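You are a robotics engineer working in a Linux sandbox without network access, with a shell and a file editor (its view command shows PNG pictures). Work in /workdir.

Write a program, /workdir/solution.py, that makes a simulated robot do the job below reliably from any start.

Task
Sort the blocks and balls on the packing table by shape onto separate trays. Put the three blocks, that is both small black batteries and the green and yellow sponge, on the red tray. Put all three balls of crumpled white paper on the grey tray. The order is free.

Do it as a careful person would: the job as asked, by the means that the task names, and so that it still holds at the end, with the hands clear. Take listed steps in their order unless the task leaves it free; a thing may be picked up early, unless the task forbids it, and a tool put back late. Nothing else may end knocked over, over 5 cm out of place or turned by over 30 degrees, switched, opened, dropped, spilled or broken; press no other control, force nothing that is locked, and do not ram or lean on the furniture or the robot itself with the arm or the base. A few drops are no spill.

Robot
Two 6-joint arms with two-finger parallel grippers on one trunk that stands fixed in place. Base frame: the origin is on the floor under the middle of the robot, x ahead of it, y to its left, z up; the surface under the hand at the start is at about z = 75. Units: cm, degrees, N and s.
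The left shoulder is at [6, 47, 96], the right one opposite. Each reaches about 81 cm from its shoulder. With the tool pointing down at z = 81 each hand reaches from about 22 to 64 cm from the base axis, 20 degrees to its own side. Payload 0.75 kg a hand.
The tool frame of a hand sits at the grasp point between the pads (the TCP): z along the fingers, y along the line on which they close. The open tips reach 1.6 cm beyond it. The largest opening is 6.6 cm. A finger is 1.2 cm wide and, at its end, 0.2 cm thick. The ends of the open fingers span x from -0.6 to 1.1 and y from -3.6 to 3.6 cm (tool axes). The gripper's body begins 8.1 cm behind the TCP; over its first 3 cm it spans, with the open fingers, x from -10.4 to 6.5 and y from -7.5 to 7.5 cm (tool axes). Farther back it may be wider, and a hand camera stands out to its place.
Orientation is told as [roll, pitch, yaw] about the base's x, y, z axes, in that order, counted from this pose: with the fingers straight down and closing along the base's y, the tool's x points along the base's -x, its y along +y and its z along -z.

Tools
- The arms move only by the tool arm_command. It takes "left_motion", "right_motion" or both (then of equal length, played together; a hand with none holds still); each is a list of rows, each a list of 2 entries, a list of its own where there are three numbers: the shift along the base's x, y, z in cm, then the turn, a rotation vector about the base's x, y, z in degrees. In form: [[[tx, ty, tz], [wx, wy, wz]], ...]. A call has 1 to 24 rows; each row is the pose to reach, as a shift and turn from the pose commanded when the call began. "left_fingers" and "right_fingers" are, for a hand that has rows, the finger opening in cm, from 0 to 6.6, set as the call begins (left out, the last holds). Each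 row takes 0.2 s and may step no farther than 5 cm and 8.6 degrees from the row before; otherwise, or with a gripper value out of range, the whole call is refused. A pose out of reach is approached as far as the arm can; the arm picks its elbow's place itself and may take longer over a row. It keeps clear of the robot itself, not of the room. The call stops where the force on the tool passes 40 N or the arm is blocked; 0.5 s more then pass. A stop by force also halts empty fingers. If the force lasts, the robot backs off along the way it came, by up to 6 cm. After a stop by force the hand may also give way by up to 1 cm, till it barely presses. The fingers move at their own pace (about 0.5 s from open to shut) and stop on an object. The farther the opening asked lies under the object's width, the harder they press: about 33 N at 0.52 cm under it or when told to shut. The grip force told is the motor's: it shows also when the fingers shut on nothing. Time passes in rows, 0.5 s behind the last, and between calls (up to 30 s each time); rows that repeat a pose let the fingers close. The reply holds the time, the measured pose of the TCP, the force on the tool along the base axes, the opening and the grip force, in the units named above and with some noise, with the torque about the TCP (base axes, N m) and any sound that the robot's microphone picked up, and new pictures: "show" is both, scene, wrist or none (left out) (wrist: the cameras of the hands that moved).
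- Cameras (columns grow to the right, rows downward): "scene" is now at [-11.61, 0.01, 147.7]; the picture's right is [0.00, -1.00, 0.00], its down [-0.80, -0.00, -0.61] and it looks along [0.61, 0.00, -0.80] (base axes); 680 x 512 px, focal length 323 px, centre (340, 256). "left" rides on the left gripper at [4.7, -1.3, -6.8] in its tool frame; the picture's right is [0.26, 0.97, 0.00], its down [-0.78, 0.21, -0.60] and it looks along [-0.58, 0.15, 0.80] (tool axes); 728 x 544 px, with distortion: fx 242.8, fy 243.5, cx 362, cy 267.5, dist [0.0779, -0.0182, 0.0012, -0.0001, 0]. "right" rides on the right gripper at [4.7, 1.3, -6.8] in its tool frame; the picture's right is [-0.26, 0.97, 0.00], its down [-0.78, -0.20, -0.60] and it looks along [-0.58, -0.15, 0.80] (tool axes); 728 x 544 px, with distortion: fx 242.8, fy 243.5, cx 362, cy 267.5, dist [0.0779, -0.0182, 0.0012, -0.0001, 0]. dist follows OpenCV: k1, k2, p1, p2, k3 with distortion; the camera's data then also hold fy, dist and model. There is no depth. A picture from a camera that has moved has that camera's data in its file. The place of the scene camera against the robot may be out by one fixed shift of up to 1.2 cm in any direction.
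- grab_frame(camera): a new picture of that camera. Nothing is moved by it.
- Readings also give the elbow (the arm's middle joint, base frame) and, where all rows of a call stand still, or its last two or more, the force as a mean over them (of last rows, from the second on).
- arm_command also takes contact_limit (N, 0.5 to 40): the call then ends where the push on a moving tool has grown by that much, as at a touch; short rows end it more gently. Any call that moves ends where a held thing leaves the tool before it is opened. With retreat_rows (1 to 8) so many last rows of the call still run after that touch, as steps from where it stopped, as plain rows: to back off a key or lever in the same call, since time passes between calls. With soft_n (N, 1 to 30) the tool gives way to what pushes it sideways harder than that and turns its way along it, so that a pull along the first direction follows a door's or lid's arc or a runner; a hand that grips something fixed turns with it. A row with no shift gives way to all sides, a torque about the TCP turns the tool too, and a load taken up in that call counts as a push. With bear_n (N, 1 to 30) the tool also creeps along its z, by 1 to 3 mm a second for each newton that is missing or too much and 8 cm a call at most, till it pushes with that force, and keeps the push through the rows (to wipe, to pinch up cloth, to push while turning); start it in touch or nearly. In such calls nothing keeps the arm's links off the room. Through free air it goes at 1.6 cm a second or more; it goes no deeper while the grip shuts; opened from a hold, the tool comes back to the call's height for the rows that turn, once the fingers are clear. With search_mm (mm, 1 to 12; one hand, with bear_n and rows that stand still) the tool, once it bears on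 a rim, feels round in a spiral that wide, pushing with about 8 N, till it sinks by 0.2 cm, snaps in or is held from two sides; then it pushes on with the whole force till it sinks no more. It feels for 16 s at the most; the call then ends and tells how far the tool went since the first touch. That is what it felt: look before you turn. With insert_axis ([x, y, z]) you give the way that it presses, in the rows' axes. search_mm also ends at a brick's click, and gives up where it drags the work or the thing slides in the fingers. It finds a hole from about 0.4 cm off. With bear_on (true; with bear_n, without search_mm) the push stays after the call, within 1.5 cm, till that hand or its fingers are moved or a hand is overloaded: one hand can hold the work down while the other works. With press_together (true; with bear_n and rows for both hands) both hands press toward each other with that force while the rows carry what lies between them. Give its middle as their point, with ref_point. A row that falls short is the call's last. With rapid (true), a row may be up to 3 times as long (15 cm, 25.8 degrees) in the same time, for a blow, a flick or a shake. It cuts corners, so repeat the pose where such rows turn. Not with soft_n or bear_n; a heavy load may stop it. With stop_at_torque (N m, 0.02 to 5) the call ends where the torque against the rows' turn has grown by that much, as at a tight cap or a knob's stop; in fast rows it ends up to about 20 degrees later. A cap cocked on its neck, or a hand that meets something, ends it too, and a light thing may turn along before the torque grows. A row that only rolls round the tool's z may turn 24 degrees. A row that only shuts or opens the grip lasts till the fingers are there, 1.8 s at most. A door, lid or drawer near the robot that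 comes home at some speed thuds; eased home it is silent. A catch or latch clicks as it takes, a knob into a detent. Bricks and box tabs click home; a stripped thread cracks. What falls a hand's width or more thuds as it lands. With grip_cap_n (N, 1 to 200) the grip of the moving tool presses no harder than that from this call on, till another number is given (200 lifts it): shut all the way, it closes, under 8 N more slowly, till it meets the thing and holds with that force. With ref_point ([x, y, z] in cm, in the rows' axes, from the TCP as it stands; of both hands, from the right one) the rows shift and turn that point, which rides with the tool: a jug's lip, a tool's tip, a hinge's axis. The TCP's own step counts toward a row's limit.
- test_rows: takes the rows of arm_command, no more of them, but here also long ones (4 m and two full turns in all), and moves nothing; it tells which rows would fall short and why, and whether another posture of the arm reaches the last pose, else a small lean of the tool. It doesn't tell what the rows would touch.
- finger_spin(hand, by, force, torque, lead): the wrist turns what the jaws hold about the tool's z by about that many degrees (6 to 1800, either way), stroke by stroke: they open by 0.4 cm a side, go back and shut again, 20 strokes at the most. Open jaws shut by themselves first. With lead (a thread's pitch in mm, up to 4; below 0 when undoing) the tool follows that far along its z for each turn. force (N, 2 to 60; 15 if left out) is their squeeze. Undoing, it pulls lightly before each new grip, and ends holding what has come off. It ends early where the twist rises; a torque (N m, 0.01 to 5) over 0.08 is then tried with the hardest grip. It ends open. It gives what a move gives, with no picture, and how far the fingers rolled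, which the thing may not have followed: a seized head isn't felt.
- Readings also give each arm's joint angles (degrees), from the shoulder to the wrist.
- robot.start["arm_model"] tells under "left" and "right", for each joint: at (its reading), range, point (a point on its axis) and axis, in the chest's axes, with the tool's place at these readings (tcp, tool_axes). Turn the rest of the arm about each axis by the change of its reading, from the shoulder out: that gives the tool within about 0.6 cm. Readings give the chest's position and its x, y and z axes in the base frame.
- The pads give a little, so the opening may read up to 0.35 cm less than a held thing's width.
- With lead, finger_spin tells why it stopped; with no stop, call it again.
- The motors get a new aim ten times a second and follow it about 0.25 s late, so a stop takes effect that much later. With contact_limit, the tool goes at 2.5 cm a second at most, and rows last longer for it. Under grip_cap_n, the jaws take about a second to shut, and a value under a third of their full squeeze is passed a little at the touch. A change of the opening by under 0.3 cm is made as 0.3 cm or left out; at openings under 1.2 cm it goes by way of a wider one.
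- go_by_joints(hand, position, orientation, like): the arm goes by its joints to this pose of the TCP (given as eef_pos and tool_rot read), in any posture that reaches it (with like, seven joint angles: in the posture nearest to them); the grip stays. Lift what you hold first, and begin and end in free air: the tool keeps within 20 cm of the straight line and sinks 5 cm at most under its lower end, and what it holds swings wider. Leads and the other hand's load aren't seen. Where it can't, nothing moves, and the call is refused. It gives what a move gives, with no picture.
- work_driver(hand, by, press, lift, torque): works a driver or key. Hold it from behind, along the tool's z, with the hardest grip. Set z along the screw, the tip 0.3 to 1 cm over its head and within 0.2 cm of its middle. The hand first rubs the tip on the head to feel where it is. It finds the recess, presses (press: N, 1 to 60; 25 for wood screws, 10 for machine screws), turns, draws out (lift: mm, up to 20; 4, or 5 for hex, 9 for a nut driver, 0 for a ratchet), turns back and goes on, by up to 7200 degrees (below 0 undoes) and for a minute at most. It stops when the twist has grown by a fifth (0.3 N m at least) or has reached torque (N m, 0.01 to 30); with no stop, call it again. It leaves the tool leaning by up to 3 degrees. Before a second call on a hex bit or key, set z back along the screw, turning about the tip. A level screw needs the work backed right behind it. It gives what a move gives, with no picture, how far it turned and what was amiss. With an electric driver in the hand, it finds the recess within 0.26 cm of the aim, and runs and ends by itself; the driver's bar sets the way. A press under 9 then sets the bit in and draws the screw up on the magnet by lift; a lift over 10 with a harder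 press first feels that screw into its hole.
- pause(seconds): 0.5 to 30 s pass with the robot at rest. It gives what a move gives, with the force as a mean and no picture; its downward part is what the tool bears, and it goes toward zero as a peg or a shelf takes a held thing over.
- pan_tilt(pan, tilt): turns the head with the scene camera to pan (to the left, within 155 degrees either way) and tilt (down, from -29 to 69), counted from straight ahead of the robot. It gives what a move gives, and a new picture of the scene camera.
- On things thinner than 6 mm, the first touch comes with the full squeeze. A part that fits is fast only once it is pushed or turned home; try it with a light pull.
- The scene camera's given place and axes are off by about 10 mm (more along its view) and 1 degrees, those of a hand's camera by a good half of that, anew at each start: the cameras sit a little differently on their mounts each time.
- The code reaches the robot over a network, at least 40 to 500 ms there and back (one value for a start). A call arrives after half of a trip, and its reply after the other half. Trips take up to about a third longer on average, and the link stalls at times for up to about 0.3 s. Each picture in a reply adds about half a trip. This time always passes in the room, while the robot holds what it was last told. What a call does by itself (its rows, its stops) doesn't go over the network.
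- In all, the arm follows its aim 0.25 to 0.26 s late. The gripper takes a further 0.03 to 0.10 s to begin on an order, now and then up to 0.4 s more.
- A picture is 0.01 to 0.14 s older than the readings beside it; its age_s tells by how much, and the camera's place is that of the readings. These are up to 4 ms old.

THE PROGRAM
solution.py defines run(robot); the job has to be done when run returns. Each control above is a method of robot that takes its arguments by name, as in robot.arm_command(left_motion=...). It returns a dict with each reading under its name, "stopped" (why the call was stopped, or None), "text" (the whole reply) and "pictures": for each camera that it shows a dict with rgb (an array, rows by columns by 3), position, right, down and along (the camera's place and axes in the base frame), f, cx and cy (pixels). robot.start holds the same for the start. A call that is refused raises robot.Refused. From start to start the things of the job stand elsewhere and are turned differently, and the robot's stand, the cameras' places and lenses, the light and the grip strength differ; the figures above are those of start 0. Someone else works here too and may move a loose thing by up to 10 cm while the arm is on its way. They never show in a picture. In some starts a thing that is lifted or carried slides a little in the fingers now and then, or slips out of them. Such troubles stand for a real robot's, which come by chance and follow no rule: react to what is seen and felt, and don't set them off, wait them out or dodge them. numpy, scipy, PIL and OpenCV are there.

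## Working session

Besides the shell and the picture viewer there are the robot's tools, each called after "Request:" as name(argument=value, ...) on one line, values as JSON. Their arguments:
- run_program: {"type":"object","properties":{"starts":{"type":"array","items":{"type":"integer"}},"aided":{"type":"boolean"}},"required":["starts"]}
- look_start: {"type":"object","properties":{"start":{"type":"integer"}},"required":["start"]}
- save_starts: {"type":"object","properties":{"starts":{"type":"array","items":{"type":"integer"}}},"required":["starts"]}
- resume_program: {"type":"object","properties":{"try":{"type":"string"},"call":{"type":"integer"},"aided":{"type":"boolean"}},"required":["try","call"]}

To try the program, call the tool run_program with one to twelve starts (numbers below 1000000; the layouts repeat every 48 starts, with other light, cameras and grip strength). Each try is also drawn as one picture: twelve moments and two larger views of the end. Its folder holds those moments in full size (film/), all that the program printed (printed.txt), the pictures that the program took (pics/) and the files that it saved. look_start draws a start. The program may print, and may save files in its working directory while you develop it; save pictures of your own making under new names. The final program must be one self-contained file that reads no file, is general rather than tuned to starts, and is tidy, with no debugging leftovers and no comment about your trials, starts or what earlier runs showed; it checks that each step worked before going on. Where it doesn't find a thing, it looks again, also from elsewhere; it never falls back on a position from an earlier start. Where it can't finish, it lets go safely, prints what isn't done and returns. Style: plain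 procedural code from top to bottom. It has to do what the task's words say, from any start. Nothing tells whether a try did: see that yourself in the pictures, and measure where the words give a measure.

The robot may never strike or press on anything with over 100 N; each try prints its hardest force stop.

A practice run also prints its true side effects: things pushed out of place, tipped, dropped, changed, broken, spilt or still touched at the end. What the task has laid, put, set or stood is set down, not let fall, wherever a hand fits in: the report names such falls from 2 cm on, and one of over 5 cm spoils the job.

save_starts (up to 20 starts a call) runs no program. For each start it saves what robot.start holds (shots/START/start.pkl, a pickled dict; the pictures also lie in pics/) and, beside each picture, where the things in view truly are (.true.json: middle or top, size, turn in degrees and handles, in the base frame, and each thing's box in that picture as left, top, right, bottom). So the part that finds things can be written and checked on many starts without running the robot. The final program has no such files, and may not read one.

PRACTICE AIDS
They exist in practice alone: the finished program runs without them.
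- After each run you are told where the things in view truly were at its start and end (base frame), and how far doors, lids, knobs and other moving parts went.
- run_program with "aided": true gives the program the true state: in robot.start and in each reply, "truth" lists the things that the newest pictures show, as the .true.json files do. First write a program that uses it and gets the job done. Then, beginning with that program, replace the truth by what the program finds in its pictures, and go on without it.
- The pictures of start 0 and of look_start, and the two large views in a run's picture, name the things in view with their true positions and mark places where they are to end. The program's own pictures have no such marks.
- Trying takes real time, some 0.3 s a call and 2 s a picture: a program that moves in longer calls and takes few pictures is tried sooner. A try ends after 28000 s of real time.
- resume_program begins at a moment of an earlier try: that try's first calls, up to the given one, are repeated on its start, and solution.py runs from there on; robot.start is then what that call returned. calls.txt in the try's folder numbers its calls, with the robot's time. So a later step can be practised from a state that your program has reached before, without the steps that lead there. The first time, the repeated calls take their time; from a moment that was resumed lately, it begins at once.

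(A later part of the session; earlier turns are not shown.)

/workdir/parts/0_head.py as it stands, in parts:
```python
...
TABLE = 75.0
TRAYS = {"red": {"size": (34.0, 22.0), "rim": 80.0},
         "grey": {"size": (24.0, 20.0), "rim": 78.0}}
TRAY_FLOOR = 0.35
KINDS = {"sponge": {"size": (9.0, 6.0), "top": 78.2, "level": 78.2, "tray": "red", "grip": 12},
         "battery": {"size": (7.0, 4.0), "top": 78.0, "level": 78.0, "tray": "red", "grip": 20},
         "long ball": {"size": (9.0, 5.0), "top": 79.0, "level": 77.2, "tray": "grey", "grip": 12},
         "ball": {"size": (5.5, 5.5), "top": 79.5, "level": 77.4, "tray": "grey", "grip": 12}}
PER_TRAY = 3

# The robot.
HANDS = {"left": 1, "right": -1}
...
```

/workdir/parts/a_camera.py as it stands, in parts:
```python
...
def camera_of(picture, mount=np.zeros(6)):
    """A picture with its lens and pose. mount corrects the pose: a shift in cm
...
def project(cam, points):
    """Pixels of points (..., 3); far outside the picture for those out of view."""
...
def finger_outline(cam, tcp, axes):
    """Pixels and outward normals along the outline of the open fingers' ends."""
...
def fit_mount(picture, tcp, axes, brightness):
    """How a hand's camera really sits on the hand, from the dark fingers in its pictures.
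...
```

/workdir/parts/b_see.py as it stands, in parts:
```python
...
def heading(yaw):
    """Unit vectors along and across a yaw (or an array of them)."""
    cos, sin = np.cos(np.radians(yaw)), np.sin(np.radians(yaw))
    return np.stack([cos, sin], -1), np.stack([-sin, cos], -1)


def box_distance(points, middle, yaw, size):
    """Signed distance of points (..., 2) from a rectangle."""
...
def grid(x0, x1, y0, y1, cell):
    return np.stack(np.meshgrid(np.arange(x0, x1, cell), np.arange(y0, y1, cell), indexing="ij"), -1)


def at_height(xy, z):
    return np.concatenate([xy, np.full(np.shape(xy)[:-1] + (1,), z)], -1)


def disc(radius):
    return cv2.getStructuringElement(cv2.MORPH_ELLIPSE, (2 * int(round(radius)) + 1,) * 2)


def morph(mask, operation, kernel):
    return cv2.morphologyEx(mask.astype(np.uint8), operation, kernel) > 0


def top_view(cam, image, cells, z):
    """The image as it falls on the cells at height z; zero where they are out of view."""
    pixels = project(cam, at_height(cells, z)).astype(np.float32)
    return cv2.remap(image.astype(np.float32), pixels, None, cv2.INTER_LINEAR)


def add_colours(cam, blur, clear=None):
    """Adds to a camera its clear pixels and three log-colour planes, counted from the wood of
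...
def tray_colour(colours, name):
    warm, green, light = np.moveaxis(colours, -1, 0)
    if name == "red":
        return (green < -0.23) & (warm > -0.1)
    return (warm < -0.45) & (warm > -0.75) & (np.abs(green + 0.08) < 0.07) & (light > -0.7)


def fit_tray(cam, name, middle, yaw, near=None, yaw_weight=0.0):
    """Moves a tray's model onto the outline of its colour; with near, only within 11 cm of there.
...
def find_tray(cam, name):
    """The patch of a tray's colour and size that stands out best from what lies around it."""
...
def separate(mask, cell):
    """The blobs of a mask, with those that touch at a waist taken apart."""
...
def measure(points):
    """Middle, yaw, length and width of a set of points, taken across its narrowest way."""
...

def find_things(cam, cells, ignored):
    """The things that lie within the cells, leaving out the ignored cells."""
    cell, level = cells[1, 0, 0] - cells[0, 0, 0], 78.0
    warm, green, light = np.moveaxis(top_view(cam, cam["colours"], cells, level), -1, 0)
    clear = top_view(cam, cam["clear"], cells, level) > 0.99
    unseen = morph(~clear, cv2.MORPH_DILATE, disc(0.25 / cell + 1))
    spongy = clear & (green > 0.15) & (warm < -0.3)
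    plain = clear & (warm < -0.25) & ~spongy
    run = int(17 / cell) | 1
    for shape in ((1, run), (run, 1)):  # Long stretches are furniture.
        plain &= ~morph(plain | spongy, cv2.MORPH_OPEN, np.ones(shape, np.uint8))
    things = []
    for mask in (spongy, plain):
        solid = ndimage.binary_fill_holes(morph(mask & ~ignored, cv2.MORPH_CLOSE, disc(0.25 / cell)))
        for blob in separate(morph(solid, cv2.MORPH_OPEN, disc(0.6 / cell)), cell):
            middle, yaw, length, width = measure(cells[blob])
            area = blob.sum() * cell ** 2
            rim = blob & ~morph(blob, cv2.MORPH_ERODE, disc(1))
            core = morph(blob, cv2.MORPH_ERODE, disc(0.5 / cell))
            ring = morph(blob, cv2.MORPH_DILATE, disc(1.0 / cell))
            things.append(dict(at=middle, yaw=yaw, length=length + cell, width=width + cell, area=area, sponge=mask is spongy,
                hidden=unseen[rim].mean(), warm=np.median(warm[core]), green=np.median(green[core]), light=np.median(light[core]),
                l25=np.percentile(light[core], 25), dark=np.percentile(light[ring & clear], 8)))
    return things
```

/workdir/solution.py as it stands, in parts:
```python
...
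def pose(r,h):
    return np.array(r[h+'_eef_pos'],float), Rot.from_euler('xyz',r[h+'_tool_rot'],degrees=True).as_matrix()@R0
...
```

```bash
cd /workdir; python3 - <<'E'
s=open('parts/0_head.py').read()
s=s[:s.index('# The robot.')]+'''# The robot. Points of the hand are in tool axes, those of a finger from its inner face.
HANDS = {"left": 1, "right": -1}
SHOULDER = np.array([6.0, 47.0, 96.0])
ARM_LENGTH, REACH, WRIST = 60.6, 59.4, 20.0
DECK_EDGE, DECK_TOP = 18.0, 83.5
OPEN = 6.6
DOWN = np.diag([-1.0, 1.0, -1.0])
FINGER_EDGES = (((1.3, 1.29, -0.9), (0.8, 0.19, 1.6), 14),
                ((0.8, 0.0, 1.6), (-0.19, 0.0, 1.6), 5),
                ((-0.19, 0.0, 1.6), (-1.28, 0.3, -1.4), 14))
FINGER = np.array([(0.3, 0.2, 1.6), (-1.0, 1.0, -0.5), (1.3, 1.1, -0.5), (-1.7, 1.6, -2.5),
                   (2.0, 1.8, -2.5), (-2.4, 2.0, -4.5), (3.2, 2.2, -4.5)])
BODY = np.array([(x, y, -6.8) for x in (-2.5, 2.5) for y in (-7.5, 7.5)]
                + [(x, y, z) for x, z in ((5.0, -6.7), (6.5, -7.7), (-10.4, -8.1), (-7.0, -8.1))
                   for y in (-2.0, 2.0)] + [(4.0, 0.0, -9.5)])

# The moves.
GRIP_HEIGHT = 77.5
CARRY_HEIGHT = 86.0
LOOK_BACK = 11.0
LEANS = np.arange(-10.0, 36.1, 2.0)
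RELAY_COST = 3.0
TOO_COSTLY = 60.0
ROUNDS = 24


'''
open('parts/0_head.py','w').write(s)
s=open('parts/b_see.py').read()
s=s[:s.index('def find_things')]+'''def describe(blob, cells, colours, clear, spongy, cam, level):
    """The thing that a blob of the top view shows, or None if it has the size of none."""
    cell = cells[1, 0, 0] - cells[0, 0, 0]
    middle, yaw, length, width = measure(cells[blob])
    length, width = length + cell, width + cell
    area = blob.sum() * cell ** 2
    if not (20 if spongy else 9) < area < 85 or length > 12.5 or width > 9:
        return None
    warm = np.median(colours[morph(blob, cv2.MORPH_ERODE, disc(0.5 / cell)), 0])
    dark = np.percentile(colours[morph(blob, cv2.MORPH_DILATE, disc(1.0 / cell)) & clear, 2], 8)
    fill = area / (length * width)
    boxy = (-0.54 - warm) / 0.03 + (fill - 0.81) / 0.05 + np.clip(-1.0 - dark, -0.6, 0.6) / 0.4
    if spongy:
        kind = "sponge"
    elif boxy > 0:
        kind = "battery"
    else:
        kind = "long ball" if length > 7.2 and area > 27 else "ball"
    scale = (cam["at"][2] - KINDS[kind]["level"]) / (cam["at"][2] - level)
    rim = blob & ~morph(blob, cv2.MORPH_ERODE, disc(1))
    return {"kind": kind, "at": cam["at"][:2] + (middle - cam["at"][:2]) * scale, "yaw": yaw,
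            "length": length * scale, "width": width * scale, "boxy": boxy, "area": area,
            "feat": (warm, fill, dark),
            "hidden": morph(~clear, cv2.MORPH_DILATE, disc(2))[rim].mean()}


def find_things(cam, cells, trays):
    """The things that a camera shows within the cells."""
    cell, level = cells[1, 0, 0] - cells[0, 0, 0], 78.0
    colours = top_view(cam, cam["colours"], cells, level)
    warm, green, light = np.moveaxis(colours, -1, 0)
    clear = top_view(cam, cam["clear"], cells, level) > 0.99
    spongy = clear & (green > 0.15) & (warm < -0.3)
    plain = clear & (warm < -0.25) & ~spongy
    run = int(17 / cell) | 1
    for shape in ((1, run), (run, 1)):  # Long stretches are furniture.
        plain &= ~morph(plain | spongy, cv2.MORPH_OPEN, np.ones(shape, np.uint8))
    things = []
    for mask in (spongy, plain):
        solid = ndimage.binary_fill_holes(morph(mask, cv2.MORPH_CLOSE, disc(0.25 / cell)))
        for blob in separate(morph(solid, cv2.MORPH_OPEN, disc(0.6 / cell)), cell):
            things.append(describe(blob, cells, colours, clear, mask is spongy, cam, level))
    return [thing for thing in things if thing]


def find_overhangs(cam, tray):
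    """Boxes round whatever reaches over the tray's rim from outside."""
    cell, z = 0.4, tray["rim"] + 0.8
    x, y = tray["at"]
    cells = grid(x - 24, x + 24, y - 22, y + 22, cell)
    warm, green, light = np.moveaxis(top_view(cam, cam["colours"], cells, z), -1, 0)
    depth = -box_distance(cells, tray["at"], tray["yaw"], tray["size"])
    pale = (warm < -0.2) & (light > 0.3) & ~tray_colour(np.dstack([warm, green, light]), "grey")
    labels, count = ndimage.label(morph(pale & (depth > -4), cv2.MORPH_OPEN, disc(1)))
    boxes = []
    for blob in (labels == i for i in range(1, count + 1)):
        if depth[blob].max() > 0 and depth[blob].min() < -3 and blob.sum() * cell ** 2 > 40:
            middle, yaw, length, width = measure(cells[blob])
            boxes.append((middle, yaw, (length, width), z + 0.2))
    return boxes

'''
open('parts/b_see.py','w').write(s)
E
cat > parts/c_plan.py <<'E'

# ---------------------------------------------------------------- planning
# A tool pose is a place, a yaw and a lean: leaning, the fingers point out along the yaw.

def wrap(angle, period=360.0):
    return (angle + period / 2) % period - period / 2


def tool_axes(yaw, lean):
    angles = np.stack(np.broadcast_arrays(-np.asarray(lean, float), yaw), -1)
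    turn = Rotation.from_euler("yz", angles.reshape(-1, 2), degrees=True).as_matrix()
    return turn.reshape(angles.shape[:-1] + (3, 3)) @ DOWN


def bearing(hand, xy):
    """The yaw in which a place lies from a hand's shoulder."""
    offset = np.asarray(xy)[..., :2] - SHOULDER[:2] * [1, HANDS[hand]]
    return np.degrees(np.arctan2(offset[..., 1], offset[..., 0]))


def reachable(hand, tcp, yaw, lean):
    """Whether the arm takes these poses well away from its joints' limits and a straight wrist."""
    wrist = tcp - WRIST * tool_axes(yaw, lean)[..., 2]
    offset = wrist - SHOULDER * [1, HANDS[hand], 1]
    span = np.linalg.norm(offset, axis=-1)
    forearm = np.degrees(np.arcsin(offset[..., 2] / span) - np.arccos(np.minimum(span / ARM_LENGTH, 1)))
    twist = wrap(yaw - bearing(hand, wrist))
    bend = 90 + forearm - lean * np.cos(np.radians(twist))
    return (span < REACH) & (span > 16) & (bend > 18) & (bend < 118) & (np.abs(twist) < 150)


def clearance(points, boxes):
    """The least distance of each set of points (..., n, 3) from the boxes, which stand on the table."""
    least = np.full(points.shape[:-2], 10.0)
    for middle, yaw, size, top in boxes:
        aside, above = box_distance(points[..., :2], middle, yaw, size), points[..., 2] - top
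        gap = np.hypot(np.maximum(aside, 0), np.maximum(above, 0)) + np.minimum(np.maximum(aside, above), 0)
        least = np.minimum(least, gap.min(-1))
    return least


def crowding(gap, wanted):
    """The cost of having less room than wanted."""
    return 4 * np.maximum(wanted - gap, 0) ** 2 + 12 * np.maximum(0.5 - gap, 0)


def finger_points(opening):
    return np.vstack([(FINGER + [0, opening / 2, 0]) * [1, side, 1] for side in (1, -1)])


def placed(points, tcp, yaw, lean):
    return tcp[:, None] + points @ np.swapaxes(tool_axes(yaw, lean), -1, -2)


def footprint(kind, xy, yaw):
    """Points round the foot of a thing at each of the places."""
    angles = np.radians(np.arange(0, 360, 45))
    ring = np.c_[np.cos(angles), np.sin(angles)]
    ring = (ring if "ball" in kind else ring.round()) * KINDS[kind]["size"] / 2
    along, across = heading(yaw)
    return at_height(xy[:, None] + ring[:, :1] * along[:, None] + ring[:, 1:] * across[:, None], TABLE + 1)


def release_opening(kind):
    return min(OPEN, KINDS[kind]["size"][1] + 1.2)


def thing_box(thing):
    return thing["at"], thing["yaw"], KINDS[thing["kind"]]["size"], KINDS[thing["kind"]]["top"]


def fixed_boxes(trays):
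    """The robot's deck and arm bases, the trays' walls, and the stock that stands beside the trays."""
    boxes = [(np.array([DECK_EDGE - 20, 0]), 0.0, (40, 200), DECK_TOP)]
    boxes += [(SHOULDER[:2] * [1, side], 0.0, (17, 17), 100.0) for side in HANDS.values()]
    for tray in trays.values():
        (length, width), (along, across) = tray["size"], heading(tray["yaw"])
        for side in (1, -1):
            boxes.append((tray["at"] + side * along * (length / 2 - 0.25), tray["yaw"], (0.5, width), tray["rim"]))
            boxes.append((tray["at"] + side * across * (width / 2 - 0.25), tray["yaw"], (length, 0.5), tray["rim"]))
    front = max(tray["at"][0] - tray["size"][0] / 2 for tray in trays.values()) + 5
    right = min(tray["at"][1] - tray["size"][1] / 2 for tray in trays.values())
    boxes.append((np.array([front + 20, right - 21]), 0.0, (40, 40), 81.0))
    return boxes


def grip_options(hand, thing, boxes):
    """For each lean, the best yaw to grip a thing with and its cost."""
    turns = np.arange(0, 360, 15 if thing["kind"] == "ball" else 180)
    yaw, lean = (a.ravel() for a in np.meshgrid(thing["yaw"] + turns, LEANS))
    tcp = np.tile(at_height(thing["at"], GRIP_HEIGHT), (len(yaw), 1))
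    back = tcp - LOOK_BACK * tool_axes(yaw, lean)[..., 2]
    cost = (lean / 22) ** 2 + 0.6 * (wrap(yaw - bearing(hand, thing["at"])) / 120) ** 2
    cost += 0.15 * np.sin(np.radians(yaw - thing["yaw"])) ** 2
    cost += crowding(clearance(placed(finger_points(OPEN), tcp, yaw, lean), boxes), 1.1)
    cost += crowding(np.minimum(*(clearance(placed(BODY, at, yaw, lean), boxes) for at in (tcp, back))), 1.8)
    for at in (tcp, back, at_height(tcp[:, :2], CARRY_HEIGHT)):
        cost[~reachable(hand, at, yaw, lean)] = np.inf
    cost, yaw = cost.reshape(len(LEANS), -1), yaw.reshape(len(LEANS), -1)
    return cost.min(1), yaw[np.arange(len(LEANS)), cost.argmin(1)]


def put_options(hand, kind, spots, turns, boxes, room):
    """The ways to set a thing down on the spots, each with the least lean that reaches it.
    Returns places, yaws, leans and costs."""
    xy, yaw = np.repeat(spots, len(turns), 0), np.tile(np.array(turns, float), len(spots))
    gap = clearance(footprint(kind, xy, yaw), boxes)
    xy, yaw, gap = xy[gap > 0.4], yaw[gap > 0.4], gap[gap > 0.4]
    lean = np.full(len(xy), np.nan)
    for option in LEANS[LEANS >= 0]:
        todo = np.flatnonzero(np.isnan(lean))
        if len(todo):
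            lean[todo[reachable(hand, at_height(xy[todo], CARRY_HEIGHT), yaw[todo], option)]] = option
    xy, yaw, lean, gap = (a[np.isfinite(lean)] for a in (xy, yaw, lean, gap))
    if not len(xy):
        return xy, yaw, lean, gap
    tcp = at_height(xy, GRIP_HEIGHT + TRAY_FLOOR)
    cost = (lean / 22) ** 2 + (lean / 32) ** 8 + crowding(gap, room) * 0.6
    cost += 0.3 * (wrap(yaw - bearing(hand, xy)) / 90) ** 2
    cost += crowding(clearance(placed(finger_points(release_opening(kind)), tcp, yaw, lean), boxes), 1.2) * 0.6
    cost += crowding(clearance(placed(BODY, tcp, yaw, lean), boxes), 1.3)
    return xy, yaw, lean, cost


def match_leans(kind, grip_cost, put_lean):
    """A thing comes down tilted by the change of the lean. For each put, the cheapest grip."""
    tilt = np.abs(put_lean[:, None] - LEANS)
    scale, most = (40, 40) if kind == "ball" else (11, 16)
    cost = np.where(tilt <= most, grip_cost + (tilt / scale) ** 2, np.inf)
    return cost.min(1), cost.argmin(1)


def transfers(thing, tray, boxes, puts):
    """The cheapest ways for a thing into its tray, about one for each spot. Where "via" is set,
    the thing has to be laid out for the hand first."""
    kind = thing["kind"]
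    grips = {hand: grip_options(hand, thing, boxes) for hand in HANDS}
    via = min(HANDS, key=lambda hand: grips[hand][0].min())
    best = {}
    for hand, (grip_cost, grip_yaw) in grips.items():
        xy, yaw, lean, cost = puts[hand, kind]
        if not len(xy):
            continue
        direct, index = match_leans(kind, grip_cost, lean)
        relayed = match_leans(kind, (LEANS / 22) ** 2, lean)[0] + grips[via][0].min() + RELAY_COST
        relayed += 3 * RELAY_COST * thing.get("relayed", 0)
        total = cost + np.minimum(direct, relayed)
        for i in np.argsort(total)[:np.sum(total < TOO_COSTLY)]:
            key = (hand, *np.round(xy[i] / 1.5), round(yaw[i] / 40))
            best.setdefault(key, {"thing": thing, "hand": hand, "cost": total[i],
                                  "via": via if relayed[i] < direct[i] else None,
                                  "grip": (grip_yaw[index[i]], LEANS[index[i]]),
                                  "put": (xy[i], yaw[i], lean[i]), "floor": TRAY_FLOOR})
    return sorted(best.values(), key=lambda way: way["cost"])[:220]


def hindrance(first, second):
    """The cost of how near each of the first ways' thing and fingers come to each of the second's thing."""
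    (xy, yaw, lean), (other_xy, other_yaw, _) = (map(np.array, zip(*(way["put"] for way in ways)))
                                                 for ways in (first, second))
    kind, size = first[0]["thing"]["kind"], KINDS[second[0]["thing"]["kind"]]["size"]
    fingers = finger_points(release_opening(kind))
    fingers = placed(fingers[fingers[:, 2] > -1], at_height(xy, GRIP_HEIGHT), yaw, lean)
    feet = np.concatenate([footprint(kind, xy, yaw), at_height(xy, TABLE)[:, None]], 1)
    gaps = [box_distance(points[:, None, :, :2], other_xy[:, None], other_yaw[:, None], size).min(-1)
            for points in (feet, fingers)]
    return 0.3 * crowding(gaps[0], 1.8) + 0.3 * crowding(gaps[1], 1.2)


def share_tray(options):
    """One way for each thing, such that all of them fit the tray together at the least cost."""
    count = len(options)
    total = np.zeros([1] * count, np.float32)
    for i, ways in enumerate(options):
        costs = np.array([way["cost"] for way in ways], np.float32)
        total = total + np.expand_dims(costs, [k for k in range(count) if k != i])
    for i, j in itertools.combinations(range(count), 2):
        pair = (hindrance(options[i], options[j]) + hindrance(options[j], options[i]).T).astype(np.float32)
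        total += np.expand_dims(pair, [k for k in range(count) if k not in (i, j)])
    return [ways[i] for ways, i in zip(options, np.unravel_index(total.argmin(), total.shape))]


def relay(way, boxes):
    """A transfer that lays the thing on free table, lined up for the hand that takes it on."""
    thing, giver, taker = way["thing"], way["via"], way["hand"]
    spots = grid(27, 43, -24, 25, 1.5).reshape(-1, 2)
    spots = spots[reachable(taker, at_height(spots, CARRY_HEIGHT), bearing(taker, spots), 8.0)]
    xy, yaw, lean, cost = put_options(giver, thing["kind"], spots, np.arange(-180, 180, 15), boxes, 3.0)
    if not len(xy):
        return None
    grip_cost, grip_yaw = grip_options(giver, thing, boxes)
    direct, index = match_leans(thing["kind"], grip_cost, lean)
    askew = wrap(yaw - bearing(taker, xy), 180)
    next_tcp, next_lean = at_height(xy, GRIP_HEIGHT), max(way["put"][2] - 6, 0.0)
    cost = cost + direct + (askew / 30) ** 2
    cost += crowding(clearance(placed(BODY, next_tcp, bearing(taker, xy) + askew, next_lean), boxes), 2.5)
    i = cost.argmin()
    if cost[i] > TOO_COSTLY:
        return None
    return {"thing": thing, "hand": giver, "cost": cost[i], "via": giver,
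            "grip": (grip_yaw[index[i]], LEANS[index[i]]), "put": (xy[i], yaw[i], lean[i]), "floor": 0.0}


def plan(todo, done, trays, fixed):
    """The next transfer, or None."""
    def boxes_without(thing):
        return fixed + [thing_box(other) for other in todo + done if other is not thing]

    chosen = []
    for name, tray in trays.items():
        things = [thing for thing in todo if KINDS[thing["kind"]]["tray"] == name][:PER_TRAY]
        along, across = heading(tray["yaw"])
        local = grid(-tray["size"][0] / 2 + 3, 5, -tray["size"][1] / 2 + 3, tray["size"][1] / 2 - 2.9, 0.7)
        spots = (tray["at"] + local[..., :1] * along + local[..., 1:] * across).reshape(-1, 2)
        boxes = fixed + [thing_box(other) for other in done]
        puts = {(hand, kind): put_options(hand, kind, spots, tray["yaw"] - side * np.arange(-15, 91, 15), boxes, 2.2)
                for hand, side in HANDS.items() for kind in {thing["kind"] for thing in things}}
        options = [transfers(thing, tray, boxes_without(thing), puts) for thing in things]
        if any(options):
            chosen += share_tray([ways for ways in options if ways])
    for way in sorted(chosen, key=lambda way: (way["thing"].get("failed", 0), way["via"] is not None, way["cost"])):
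        way = relay(way, boxes_without(way["thing"])) if way["via"] else way
        if way:
            return way
    return None

E
cat > dev/t4.py <<'E'
import sys,json,pickle,time; sys.path.insert(0,'dev')
for f in ('0_head','a_camera','b_see','c_plan'): exec(open(f'parts/{f}.py').read())
np.set_printoptions(suppress=True,linewidth=200)
def layout(s):
    T=json.load(open(f'shots/{s}/pics/000_scene.true.json'))['things']; trays={};todo=[]
    for t in T:
        n=t['name']
        if 'top' in t and 'tray' in n: trays[n[:-5]]=dict(name=n[:-5],at=np.array(t['top'][:2]),yaw=wrap(t['yaw']+90,180),**TRAYS[n[:-5]])
        k={'printer battery':'battery','sponge':'sponge','paper ball':'ball','crumpled wrapper':'long ball'}.get(n)
        if k: todo.append(dict(kind=k,at=np.array(t['centre'][:2]),yaw=measure(np.array(t['corners'])[:,:2])[1] if k=='sponge' else t['yaw']+90*(k=='battery')))
    g=trays['grey']['at']
    return trays,todo,[(np.array([g[0]+2.7,g[1]-37.2]),0.,(17,7),81.)]
if __name__=='__main__':
  for s in map(int,sys.argv[1:]):
    trays,todo,flap=layout(s); done=[]; fixed=fixed_boxes(trays)+flap; o=[]; t0=time.time()
    for i in range(12):
        if not todo: break
        w=plan(todo,done,trays,fixed)
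        if not w: o.append('STUCK'); break
        th=w['thing']; todo=[t for t in todo if t is not th]; new=dict(kind=th['kind'],at=w['put'][0],yaw=w['put'][1])
        g=clearance(footprint(th['kind'],new['at'][None],np.array([new['yaw']])),fixed+[thing_box(t) for t in done])[0]
        o.append(f"{th['kind'][:3]}{w['hand'][0].upper()}{'*' if w['via'] else ''} {w['grip'][1]:.0f}>{w['put'][2]:.0f} c{w['cost']:.1f} g{g:.1f}")
        if w['via']: new['relayed']=th.get('relayed',0)+1; todo.append(new)
        else: done.append(new)
    print(s,' | '.join(o),f'{time.time()-t0:.0f}s',flush=True)
E
python3 dev/t4.py 0 4 10 18 & python3 dev/t4.py 27 37 44 1; wait
```

```text
0 lonL 4>4 c0.1 g2.8 | balL 0>0 c0.2 g1.9 | balL 4>18 c0.9 g2.3 | spoR 18>22 c2.6 g1.9 | batL 26>32 c6.3 g2.0 | batR* 0>0 c0.2 g8.5 | batL 16>20 c5.8 g0.9 8s
27 batR 0>0 c0.1 g2.1 | balL 2>6 c0.3 g1.9 | spoR 14>20 c1.6 g2.3 | lonL 14>18 c1.8 g1.8 | balL 6>28 c2.4 g2.3 | batL* 4>2 c8.9 g10.0 | batR 20>24 c2.4 g2.0 9s
4 balL 0>0 c0.3 g1.9 | balL 4>16 c0.8 g2.3 | spoR 18>22 c2.7 g1.9 | batL 18>22 c2.9 g1.7 | lonL 10>8 c7.6 g2.2 | batL 32>34 c8.5 g1.8 7s
37 batR 0>0 c0.0 g2.6 | spoR 0>0 c0.2 g2.5 | batR 8>6 c0.3 g2.9 | balL 0>0 c0.3 g1.9 | balL 4>20 c1.1 g2.0 | lonL 18>22 c2.1 g2.5 9s
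10 balL 0>0 c0.2 g1.9 | lonL 4>6 c0.4 g2.2 | balL 4>18 c1.0 g2.3 | spoR 18>22 c2.5 g1.9 | batL 18>22 c3.1 g1.7 | batL 28>34 c8.3 g1.8 8s
44 batR 0>0 c0.3 g2.1 | balL 2>6 c0.3 g1.9 | spoR 12>16 c1.2 g2.3 | lonL 14>18 c1.8 g1.8 | batR 20>26 c3.0 g2.3 | balL 24>28 c3.2 g2.3 7s
18 balL 0>0 c0.0 g2.6 | spoR 6>8 c0.3 g2.6 | batR -4>0 c0.5 g3.0 | lonL -6>0 c0.5 g3.6 | balL 2>0 c0.6 g2.3 | batL 14>12 c1.3 g2.5 10s
1 batR 4>6 c0.2 g3.9 | balL 0>0 c0.2 g1.9 | spoR -6>0 c0.5 g2.2 | balL 16>20 c1.6 g2.0 | lonL 18>22 c2.0 g2.5 | batR -8>0 c2.8 g2.1 8s
```

```bash
cd /workdir; cat > parts/d_move.py <<'E'

# ---------------------------------------------------------------- moving
# "job" holds the robot, its last readings and what has been learnt about this start.

def pose_of(reply, hand):
    turn = Rotation.from_euler("xyz", reply[hand + "_tool_rot"], degrees=True).as_matrix()
    return np.array(reply[hand + "_eef_pos"], float), turn @ DOWN


def position(job, hand):
    return pose_of(job["reply"], hand)[0]


def command(job, hand, rows, fingers=None, **options):
    """Plays rows and returns why they were stopped, if they were."""
    if fingers is not None:
        options[hand + "_fingers"] = float(fingers)
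    job["reply"] = job["robot"].arm_command(**{hand + "_motion": rows}, **options)
    return job["reply"]["stopped"]


def move(job, hand, goal, yaw, lean, step=4.0, **options):
    """Goes straight to a pose, turning the way round that the wrist allows. The rows count from
    the commanded pose, so a move by the measured error also takes up the joints' lag."""
    start, axes = pose_of(job["reply"], hand)
    old_yaw = np.degrees(np.arctan2(-axes[0, 1], axes[1, 1]))
    old_lean = np.degrees(np.arctan2(axes[:2, 2] @ heading(old_yaw)[0], -axes[2, 2]))
    old_yaw, yaw = (bearing(hand, at) + wrap(angle - bearing(hand, at)) for at, angle in ((start, old_yaw), (goal, yaw)))
    rest = Rotation.from_matrix(axes @ tool_axes(old_yaw, old_lean).T).as_rotvec()
    turn = np.hypot(yaw - old_yaw, lean - old_lean) + np.degrees(np.linalg.norm(rest))
    count = int(np.ceil(max(np.linalg.norm(goal - start) / step, turn / min(8.0, 4 * step), 1)))
    share = np.linspace(0, 1, count + 1)
    places = start + share[:, None] * (goal - start)
    turns = Rotation.from_rotvec((1 - share[:, None]) * rest) * Rotation.from_matrix(
        tool_axes(old_yaw + share * (yaw - old_yaw), old_lean + share * (lean - old_lean)))
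    for first in range(0, count, 20):
        rows = [[(places[i] - places[first]).tolist(), (turns[i] * turns[first].inv()).as_rotvec(degrees=True).tolist()]
                for i in range(first + 1, min(first + 20, count) + 1)]
        stopped = command(job, hand, rows, **options)
        if stopped:
            return stopped
    return None


def settle(job, hand, goal, yaw, lean, across=0.3, tries=4, step=1.0):
    """Nudges the hand until it reads close to the pose, above all across the fingers."""
    for _ in range(tries):
        error = goal - position(job, hand)
        if abs(error[:2] @ heading(yaw)[1]) < across and np.linalg.norm(error) < 0.5:
            break
        stopped = move(job, hand, goal, yaw, lean, step)
        if stopped:
            return stopped
    return None


def set_fingers(job, hand, opening, rows=3, **options):
    command(job, hand, [[[0, 0, 0], [0, 0, 0]]] * rows, opening, **options)


def rise(job, hand, height, step=2.0):
    """Goes straight up to a height, if below it."""
    climb = height - position(job, hand)[2]
    if climb <= 0:
        return None
    count = int(np.ceil(climb / step))
    return command(job, hand, [[[0, 0, climb * (i + 1) / count], [0, 0, 0]] for i in range(count)])


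def park(job, hand):
    """Takes an empty hand up and aside, out of the scene camera's view of the work."""
    goal = np.array([33.0, 52.0 * HANDS[hand], 103.0])
    if np.linalg.norm(goal - position(job, hand)) > 4:
        rise(job, hand, CARRY_HEIGHT + 3)
        if position(job, hand)[0] > 42:
            here = position(job, hand)
            move(job, hand, np.array([38.0, here[1] + 8 * HANDS[hand], 95.0]), bearing(hand, here), 5.0)
        move(job, hand, goal, 0.0, 0.0, fingers=OPEN)


def holds(job, hand):
    return job["reply"][hand + "_width"] > 2.0


# ---------------------------------------------------------------- looking

def scene_view(job):
    picture = job["robot"].grab_frame(camera="scene")["pictures"]["scene"]
    cam = camera_of(picture)
    cam["at"][:2] += job["scene_shift"]
    return add_colours(cam, 0.7)


def log_brightness(picture):
    return np.log(cv2.GaussianBlur(picture["rgb"].astype(np.float32).mean(2), (0, 0), 1.0) + 8)


def hand_view(job, hand):
    """A picture by the camera of an open hand, with the fingers masked. The first pictures are
    averaged, which leaves the fingers sharp and tells how the camera sits."""
    picture = job["robot"].grab_frame(camera=hand)["pictures"][hand]
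    tcp, axes = pose_of(job["reply"], hand)
    frames = job["frames"][hand]
    if len(frames) < 4:
        frames.append(log_brightness(picture))
        job["mount"][hand] = fit_mount(picture, tcp, axes, np.mean(frames, 0))[0]
    cam = camera_of(picture, job["mount"][hand])
    height, width = picture["rgb"].shape[:2]
    fingers = np.zeros((height, width), np.uint8)
    for outline in np.split(finger_outline(cam, tcp, axes)[0], 2):
        side = 0 if outline[0, 0] < outline[-1, 0] + 0 * width and outline[:, 0].mean() < tcp_column(cam, tcp) else width
        foot = outline[-1] + 4 * (outline[-1] - outline[-8])
        polygon = np.vstack([outline, foot, (side, height + 200), (side, outline[0, 1] - 25)])
        cv2.fillPoly(fingers, [polygon.round().astype(np.int32)], 1)
    return add_colours(cam, 1.5, ~morph(fingers, cv2.MORPH_DILATE, disc(3)))


def tcp_column(cam, tcp):
    return project(cam, tcp)[0]


def survey(job):
    """Looks at the table with the scene camera. Returns the trays, the obstacles and the things."""
    cam = scene_view(job)
    trays = {name: find_tray(cam, name) for name in TRAYS}
    if not all(trays.values()):
        return None, [], []
    fixed = fixed_boxes(trays) + [box for tray in trays.values() for box in find_overhangs(cam, tray)]
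    return trays, fixed, [thing for thing in find_things(cam, grid(12, 90, -66, 66, 0.25), trays) if in_work_area(thing, trays)]


def tray_under(thing, trays):
    """The name of the tray that a thing lies in, or None."""
    for name, tray in trays.items():
        if box_distance(thing["at"], tray["at"], tray["yaw"], tray["size"]) < -1.5:
            return name
    return None


def in_work_area(thing, trays):
    front = max(tray["at"][0] - tray["size"][0] / 2 for tray in trays.values())
    x, y = thing["at"]
    return (DECK_EDGE < x < front + 2 and abs(y) < 57) or tray_under(thing, trays) is not None


def align_scene(job, tray):
    """The scene camera is centimetres off. Each hand looks at its near corner of the red tray from
    close by, which tells the shift between what that camera shows and where this hand goes."""
    shifts = {}
    for hand, side in HANDS.items():
        along, across = heading(tray["yaw"])
        corner = tray["at"] - along * tray["size"][0] / 2 + side * across * tray["size"][1] / 2
        yaw = bearing(hand, corner)
        poses = ((at_height(corner - short * heading(yaw)[0], CARRY_HEIGHT), lean)
                 for short in range(0, 30, 2) for lean in (0.0, 5.0, 10.0))
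        goal, lean = next(pose for pose in poses if reachable(hand, pose[0], yaw, pose[1]))
        move(job, hand, goal + [0, 0, 7], yaw, lean)
        hand_view(job, hand)
        move(job, hand, goal, yaw, lean, 2.0)
        cam = hand_view(job, hand)
        seen, agreed = fit_tray(cam, "red", tray["at"], tray["yaw"], corner, 0.5)
        if agreed > 8:
            along, across = heading(seen["yaw"])
            shift = seen["at"] - along * tray["size"][0] / 2 + side * across * tray["size"][1] / 2 - corner
            if np.linalg.norm(shift) < 7:
                shifts[hand] = shift
        park(job, hand)
    if shifts:
        mean = np.mean(list(shifts.values()), 0)
        job["scene_shift"] = job["scene_shift"] + mean
        job["bias"] = {hand: shifts.get(hand, mean) - mean for hand in HANDS}
    return bool(shifts)


def sight(job, hand, thing, trays, within):
    """The thing as the hand's camera shows it now, or None if no such thing is near its place."""
    x, y = thing["at"]
    seen = find_things(hand_view(job, hand), grid(x - 18, x + 18, y - 18, y + 18, 0.08), trays)

    def remoteness(other):
        return np.linalg.norm(other["at"] - thing["at"]) + 2.5 * (other["kind"] != thing["kind"])

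    seen = [other for other in seen if remoteness(other) < within and in_work_area(other, trays)]
    return min(seen, key=remoteness, default=None)


# ---------------------------------------------------------------- handling

def home_in(job, way, trays):
    """Brings the open fingers right over the thing by the hand's camera. Returns the grip's pose,
    or None with the thing updated if it is not as planned, and marked as gone if it is not there."""
    hand, thing = way["hand"], way["thing"]
    yaw, lean = way["grip"]
    near = (KINDS[thing["kind"]]["top"] + 2.9 - GRIP_HEIGHT) / np.cos(np.radians(lean))
    sightings = []
    for back, within in ((LOOK_BACK, 7.0), (near, 2.4)):
        grip = at_height(thing["at"], GRIP_HEIGHT)
        goal = grip - back * tool_axes(yaw, lean)[:, 2]
        if back == LOOK_BACK:
            rise(job, hand, CARRY_HEIGHT + 3)
            move(job, hand, goal + [0, 0, 3], yaw, lean, fingers=OPEN)
        if move(job, hand, goal, yaw, lean, 1.5) or settle(job, hand, goal, yaw, lean, 0.3, 2):
            return None
        seen = sight(job, hand, thing, trays, within if back == LOOK_BACK else 5.0)
        if seen is None:
            thing["gone"] = True
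            return None
        turn = 0.0 if seen["kind"] == "ball" else wrap(seen["yaw"] - yaw, 180)
        changed = np.linalg.norm(seen["at"] - thing["at"]) > 2.5 or abs(turn) > 20 or seen["kind"] != thing["kind"]
        thing.update(seen)
        if changed:
            return None
        yaw += turn
        sightings.append(seen["at"])
    # The hand's true tilt differs from its reading, so the place drifts as the hand comes nearer.
    across = heading(yaw)[1]
    drift = np.clip((sightings[1] - sightings[0]) @ across, -0.6, 0.6) * 2.5 / (LOOK_BACK - near)
    return at_height(thing["at"] + drift * across, GRIP_HEIGHT), yaw, lean, near


def take(job, way, grip, yaw, lean, near):
    """Lowers the fingers round the thing, grips and lifts it. Returns the height it was gripped at, or None."""
    hand, kind = way["hand"], way["thing"]["kind"]
    axis = tool_axes(yaw, lean)[:, 2]
    tight = 0.12 if kind == "sponge" else 0.25
    stopped = None
    for back in np.linspace(near - 0.4, 0, 5):
        goal = grip - back * axis
        stopped = move(job, hand, goal, yaw, lean, 0.5)
        if back > near - 0.5:
            stopped = stopped or settle(job, hand, goal, yaw, lean, tight, 5, 0.5)
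        if stopped or position(job, hand)[2] > goal[2] + 1.2:
            break
    height = position(job, hand)[2]
    if not stopped and height < GRIP_HEIGHT + 0.8:
        set_fingers(job, hand, 0.0, 6, grip_cap_n=KINDS[kind]["grip"])
        height = position(job, hand)[2]
        if holds(job, hand) and not rise(job, hand, CARRY_HEIGHT + 0.8, 1.5) and holds(job, hand):
            return height
        set_fingers(job, hand, OPEN)
    return None


def set_down(job, way, gripped_at, trays):
    """Carries the held thing to its place and lowers it until it touches. Returns whether it got there."""
    hand, kind = way["hand"], way["thing"]["kind"]
    xy, yaw, lean = way["put"]
    xy = xy + job["bias"][hand]
    rest = gripped_at + way["floor"]
    if kind != "ball":
        rest += KINDS[kind]["size"][0] / 2 * np.sin(np.radians(abs(lean - way["grip"][1])))
    if way["floor"]:
        front = min(tray["at"][0] - tray["size"][0] / 2 for tray in trays.values()) - 4
        move(job, hand, np.array([min(front, xy[0]), xy[1], CARRY_HEIGHT]), yaw, lean, 3.0)
    for attempt in range(3):
        hover = at_height(xy, CARRY_HEIGHT - 0.7)
        if holds(job, hand):
            move(job, hand, hover, yaw, lean, 2.0)
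        if holds(job, hand):
            settle(job, hand, hover, yaw, lean, 0.3, 2)
        for z, limit in ((rest + 5.5, 9), (rest + 3, 9), (rest + 1.0, 9), (rest - 1.2, 3)):
            if not holds(job, hand):
                return False
            if move(job, hand, at_height(xy, z), yaw, lean, 0.8, contact_limit=limit) and position(job, hand)[2] > z + 0.8:
                break
        if not holds(job, hand):
            return False
        if position(job, hand)[2] < rest + 1.8:
            break
    set_fingers(job, hand, max(release_opening(kind), min(OPEN, job["reply"][hand + "_width"] + 1.2)))
    rise(job, hand, CARRY_HEIGHT, 1.0)
    return True


def transfer_one(job, todo, done, trays, fixed):
    """Plans and carries out one transfer. Returns False if no thing can be reached."""
    for _ in range(4):
        way = plan(todo, done, trays, fixed)
        if way is None:
            return False
        hand = way["hand"]
        park(job, "left" if hand == "right" else "right")
        grip = home_in(job, way, trays)
        if grip or way["thing"].get("gone"):
            break
    if grip:
        way["grip"] = grip[1:3]
        gripped_at = take(job, way, *grip)
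        if gripped_at is not None and set_down(job, way, gripped_at, trays) and way["floor"]:
            job["placed"].append({"kind": way["thing"]["kind"], "at": way["put"][0], "yaw": way["put"][1]})
    park(job, hand)
    return True


def run(robot):
    job = {"robot": robot, "reply": robot.start, "scene_shift": np.zeros(2), "mount": {}, "placed": [],
           "bias": {hand: np.zeros(2) for hand in HANDS},
           "frames": {hand: [log_brightness(robot.start["pictures"][hand])] for hand in HANDS}}
    for hand in HANDS:
        park(job, hand)
    robot.pan_tilt(pan=0, tilt=54)
    trays, fixed, things = survey(job)
    align_scene(job, trays["red"])
    for _ in range(10):
        trays, fixed, things = survey(job)
        todo = [thing for thing in things if tray_under(thing, trays) is None]
        if not todo or not transfer_one(job, todo, job["placed"], trays, fixed):
            break
E
cat > dev/wrap.py <<'E'


# ---- development logging
import pickle as _pickle, traceback as _tb
_run=run; _LOG=[]; _TXT=[]
def _say(*a): _TXT.append(' '.join(str(x) for x in a))
def _r(v,n=1): return np.round(np.array(v,float),n).tolist()
class _Robot:
    def __init__(s,r): s._r=r; s.start=r.start; s.Refused=r.Refused; s.n=0; s.last=r.start; s._keep('start',{},r.start)
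    def _keep(s,name,k,rep):
        d={a:b for a,b in rep.items() if a not in('pictures',)}
        d['pictures']={c:{**{a:b for a,b in p.items() if a!='rgb'},'png':cv2.imencode('.png',p['rgb'])[1]} for c,p in rep.get('pictures',{}).items()}
        _LOG.append((name,k,d))
    def __getattr__(s,name):
        def f(**k):
            rep=getattr(s._r,name)(**k); s.n+=1; s._keep(name,k,rep)
            if name=='arm_command':
                h='left' if 'left_motion' in k else 'right'; m=k[h+'_motion']
                _say(f'  #{len(_LOG)-1}',h[0],len(m),_r(m[-1][0]),{a:b for a,b in k.items() if 'motion' not in a} or '','->',_r(rep[h+'_eef_pos'],2),'F',_r(rep[h+'_wrist_force'],0),'w',rep[h+'_width'],rep[h+'_grasp_force'],rep['stopped'] or '',[l for l in rep['text'].split('\n') if 'sound' in l.lower() or 'heard' in l.lower()] or '')
            else: _say(f'  #{len(_LOG)-1}',name,k)
            return rep
        return f
def _th(t): return t and f"{t['kind']}{_r(t['at'],2)}y{t['yaw']:.0f} {t.get('length',0):.1f}x{t.get('width',0):.1f} b{t.get('boxy',0):.1f} h{t.get('hidden',0):.2f}"
def _hook(name,fmt):
    g=globals()[name]
    def f(*a,**k):
        o=g(*a,**k); _say(name.upper(),fmt(o,a)); return o
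    globals()[name]=f
_hook('plan',lambda w,a:w and f"{_th(w['thing'])} {w['hand']} via={w['via']} cost {w['cost']:.1f} grip {_r(w['grip'])} put {_r(w['put'][0])} {_r(w['put'][1:])}")
_hook('sight',lambda t,a:_th(t))
_hook('survey',lambda o,a:(o[0] and {n:_r([*t['at'],t['yaw']]) for n,t in o[0].items()},len(o[1]),[_th(t) for t in o[2]]))
_hook('fit_mount',lambda o,a:(_r(o[0],2),round(o[1],2)))
_hook('align_scene',lambda o,a:(o,_r(a[0]['scene_shift'],2),_r(a[0]['bias']['left'],2)))
_hook('home_in',lambda o,a:o and (_r(o[0],2),_r(o[1:])))
_hook('take',lambda o,a:o); _hook('set_down',lambda o,a:o)
def run(robot):
    try: _run(_Robot(robot))
    except Exception: _say(_tb.format_exc()); print(_tb.format_exc()[-600:])
    _pickle.dump(_LOG,open('log.pkl','wb')); open('trace.txt','w').write('\n'.join(_TXT)+'\n')
E
cat > dev/build.sh <<'E'
cd /workdir; cat parts/0_head.py parts/a_camera.py parts/b_see.py parts/c_plan.py parts/d_move.py > dev/sol.py
cp dev/sol.py solution.py; [ "$1" = final ] || cat dev/wrap.py >> solution.py; python3 -m py_compile solution.py
E
sh dev/build.sh
```

```text
(no output)
```

Request:
run_program(starts=[2], aided=true)

```text
start 2: the program ran to its end; ended at 348 s after 200 calls; force stops 2, the hardest at 40 N; side effects: sponge tipped; paper ball was dropped, not set down; battery was dropped, not set down; battery was dropped, not set down; sponge was dropped, not set down; sponge was let fall 7 cm into its place; picture: runs/007_start2/film.png
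truly, at the start (base frame, cm): printer battery middle [25.5, -15.3, 76.5], turned -175.0 degrees; red tray top [60.0, -5.0, 75.3], turned -90.0 degrees; printer battery middle [32.6, 9.0, 76.5], turned -63.0 degrees; sponge middle [26.5, -31.1, 76.6]; crumpled wrapper middle [30.5, 19.3, 77.0], turned -99.0 degrees; grey tray top [58.0, 16.5, 75.4], turned -90.0 degrees; paper ball middle [25.2, -2.9, 77.2], turned -121.0 degrees; paper ball middle [37.0, 29.1, 77.2], turned -17.0 degrees; green pass sticker middle [50.0, 30.1, 75.1], turned -90.0 degrees; green pass sticker middle [55.0, 30.5, 75.1], turned -80.0 degrees; sticker sheet middle [55.0, 30.5, 75.0], turned -86.0 degrees; parcel scale tare button middle [48.8, 44.0, 76.9], slid to -0.0 (shut 0.0, open 0.2); grey tray middle [58.0, 16.5, 76.5], turned -90.0 degrees; green pass sticker middle [60.0, 30.8, 75.1], turned -70.0 degrees; mailer box left flap middle [60.7, -20.4, 80.8], turned to 180.1 degrees (shut 0.0, open 180.0); red tray middle [60.0, -5.0, 77.5], turned -90.0 degrees
truly, at the end (base frame, cm): printer battery middle [49.0, -9.5, 76.9], turned -174.0 degrees; red tray top [60.0, -5.0, 75.3], turned -90.0 degrees; printer battery middle [61.4, -11.7, 76.9], turned -39.0 degrees; sponge middle [50.7, -1.2, 78.7]; crumpled wrapper middle [54.6, 12.2, 77.4], turned -33.0 degrees; grey tray top [58.0, 16.5, 75.4], turned -90.0 degrees; paper ball middle [51.1, 20.6, 77.7], turned -139.0 degrees; paper ball middle [60.8, 16.7, 77.3], turned -23.0 degrees; mailer box right flap middle [61.7, -47.4, 82.6], turned to 152.0 degrees (shut 0.0, open 180.0); parcel scale middle [59.5, 51.5, 75.9], turned -90.0 degrees; green pass sticker middle [50.0, 30.1, 75.1], turned -90.0 degrees; long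 wrapped lamp middle [61.8, -41.2, 77.4], turned -88.0 degrees; long wrapped lamp middle [61.1, -36.5, 77.4], turned -88.0 degrees; short wrapped lamp middle [59.3, -32.3, 77.4], turned -88.0 degrees; green pass sticker middle [55.0, 30.5, 75.1], turned -80.0 degrees; sticker sheet middle [55.0, 30.5, 75.0], turned -86.0 degrees
truly, parts that move: parcel scale tare button slides from 0 (shut) to 2 (open) mm: -0 at the start, -0 to -0 on the way, -0 at the end; mailer box left flap turns from 0 (shut) to 180 (open) degrees: 180.1 at the start, 180.1 to 180.1 on the way, 180.1 at the end; mailer box right flap turns from 0 (shut) to 180 (open) degrees: 152 at the start, 152 to 152 on the way, 152 at the end; mailer box lid turns from 0 (shut) to 180 (open) degrees: 180.4 at the start, 180.4 to 180.4 on the way, 180.4 at the end
```

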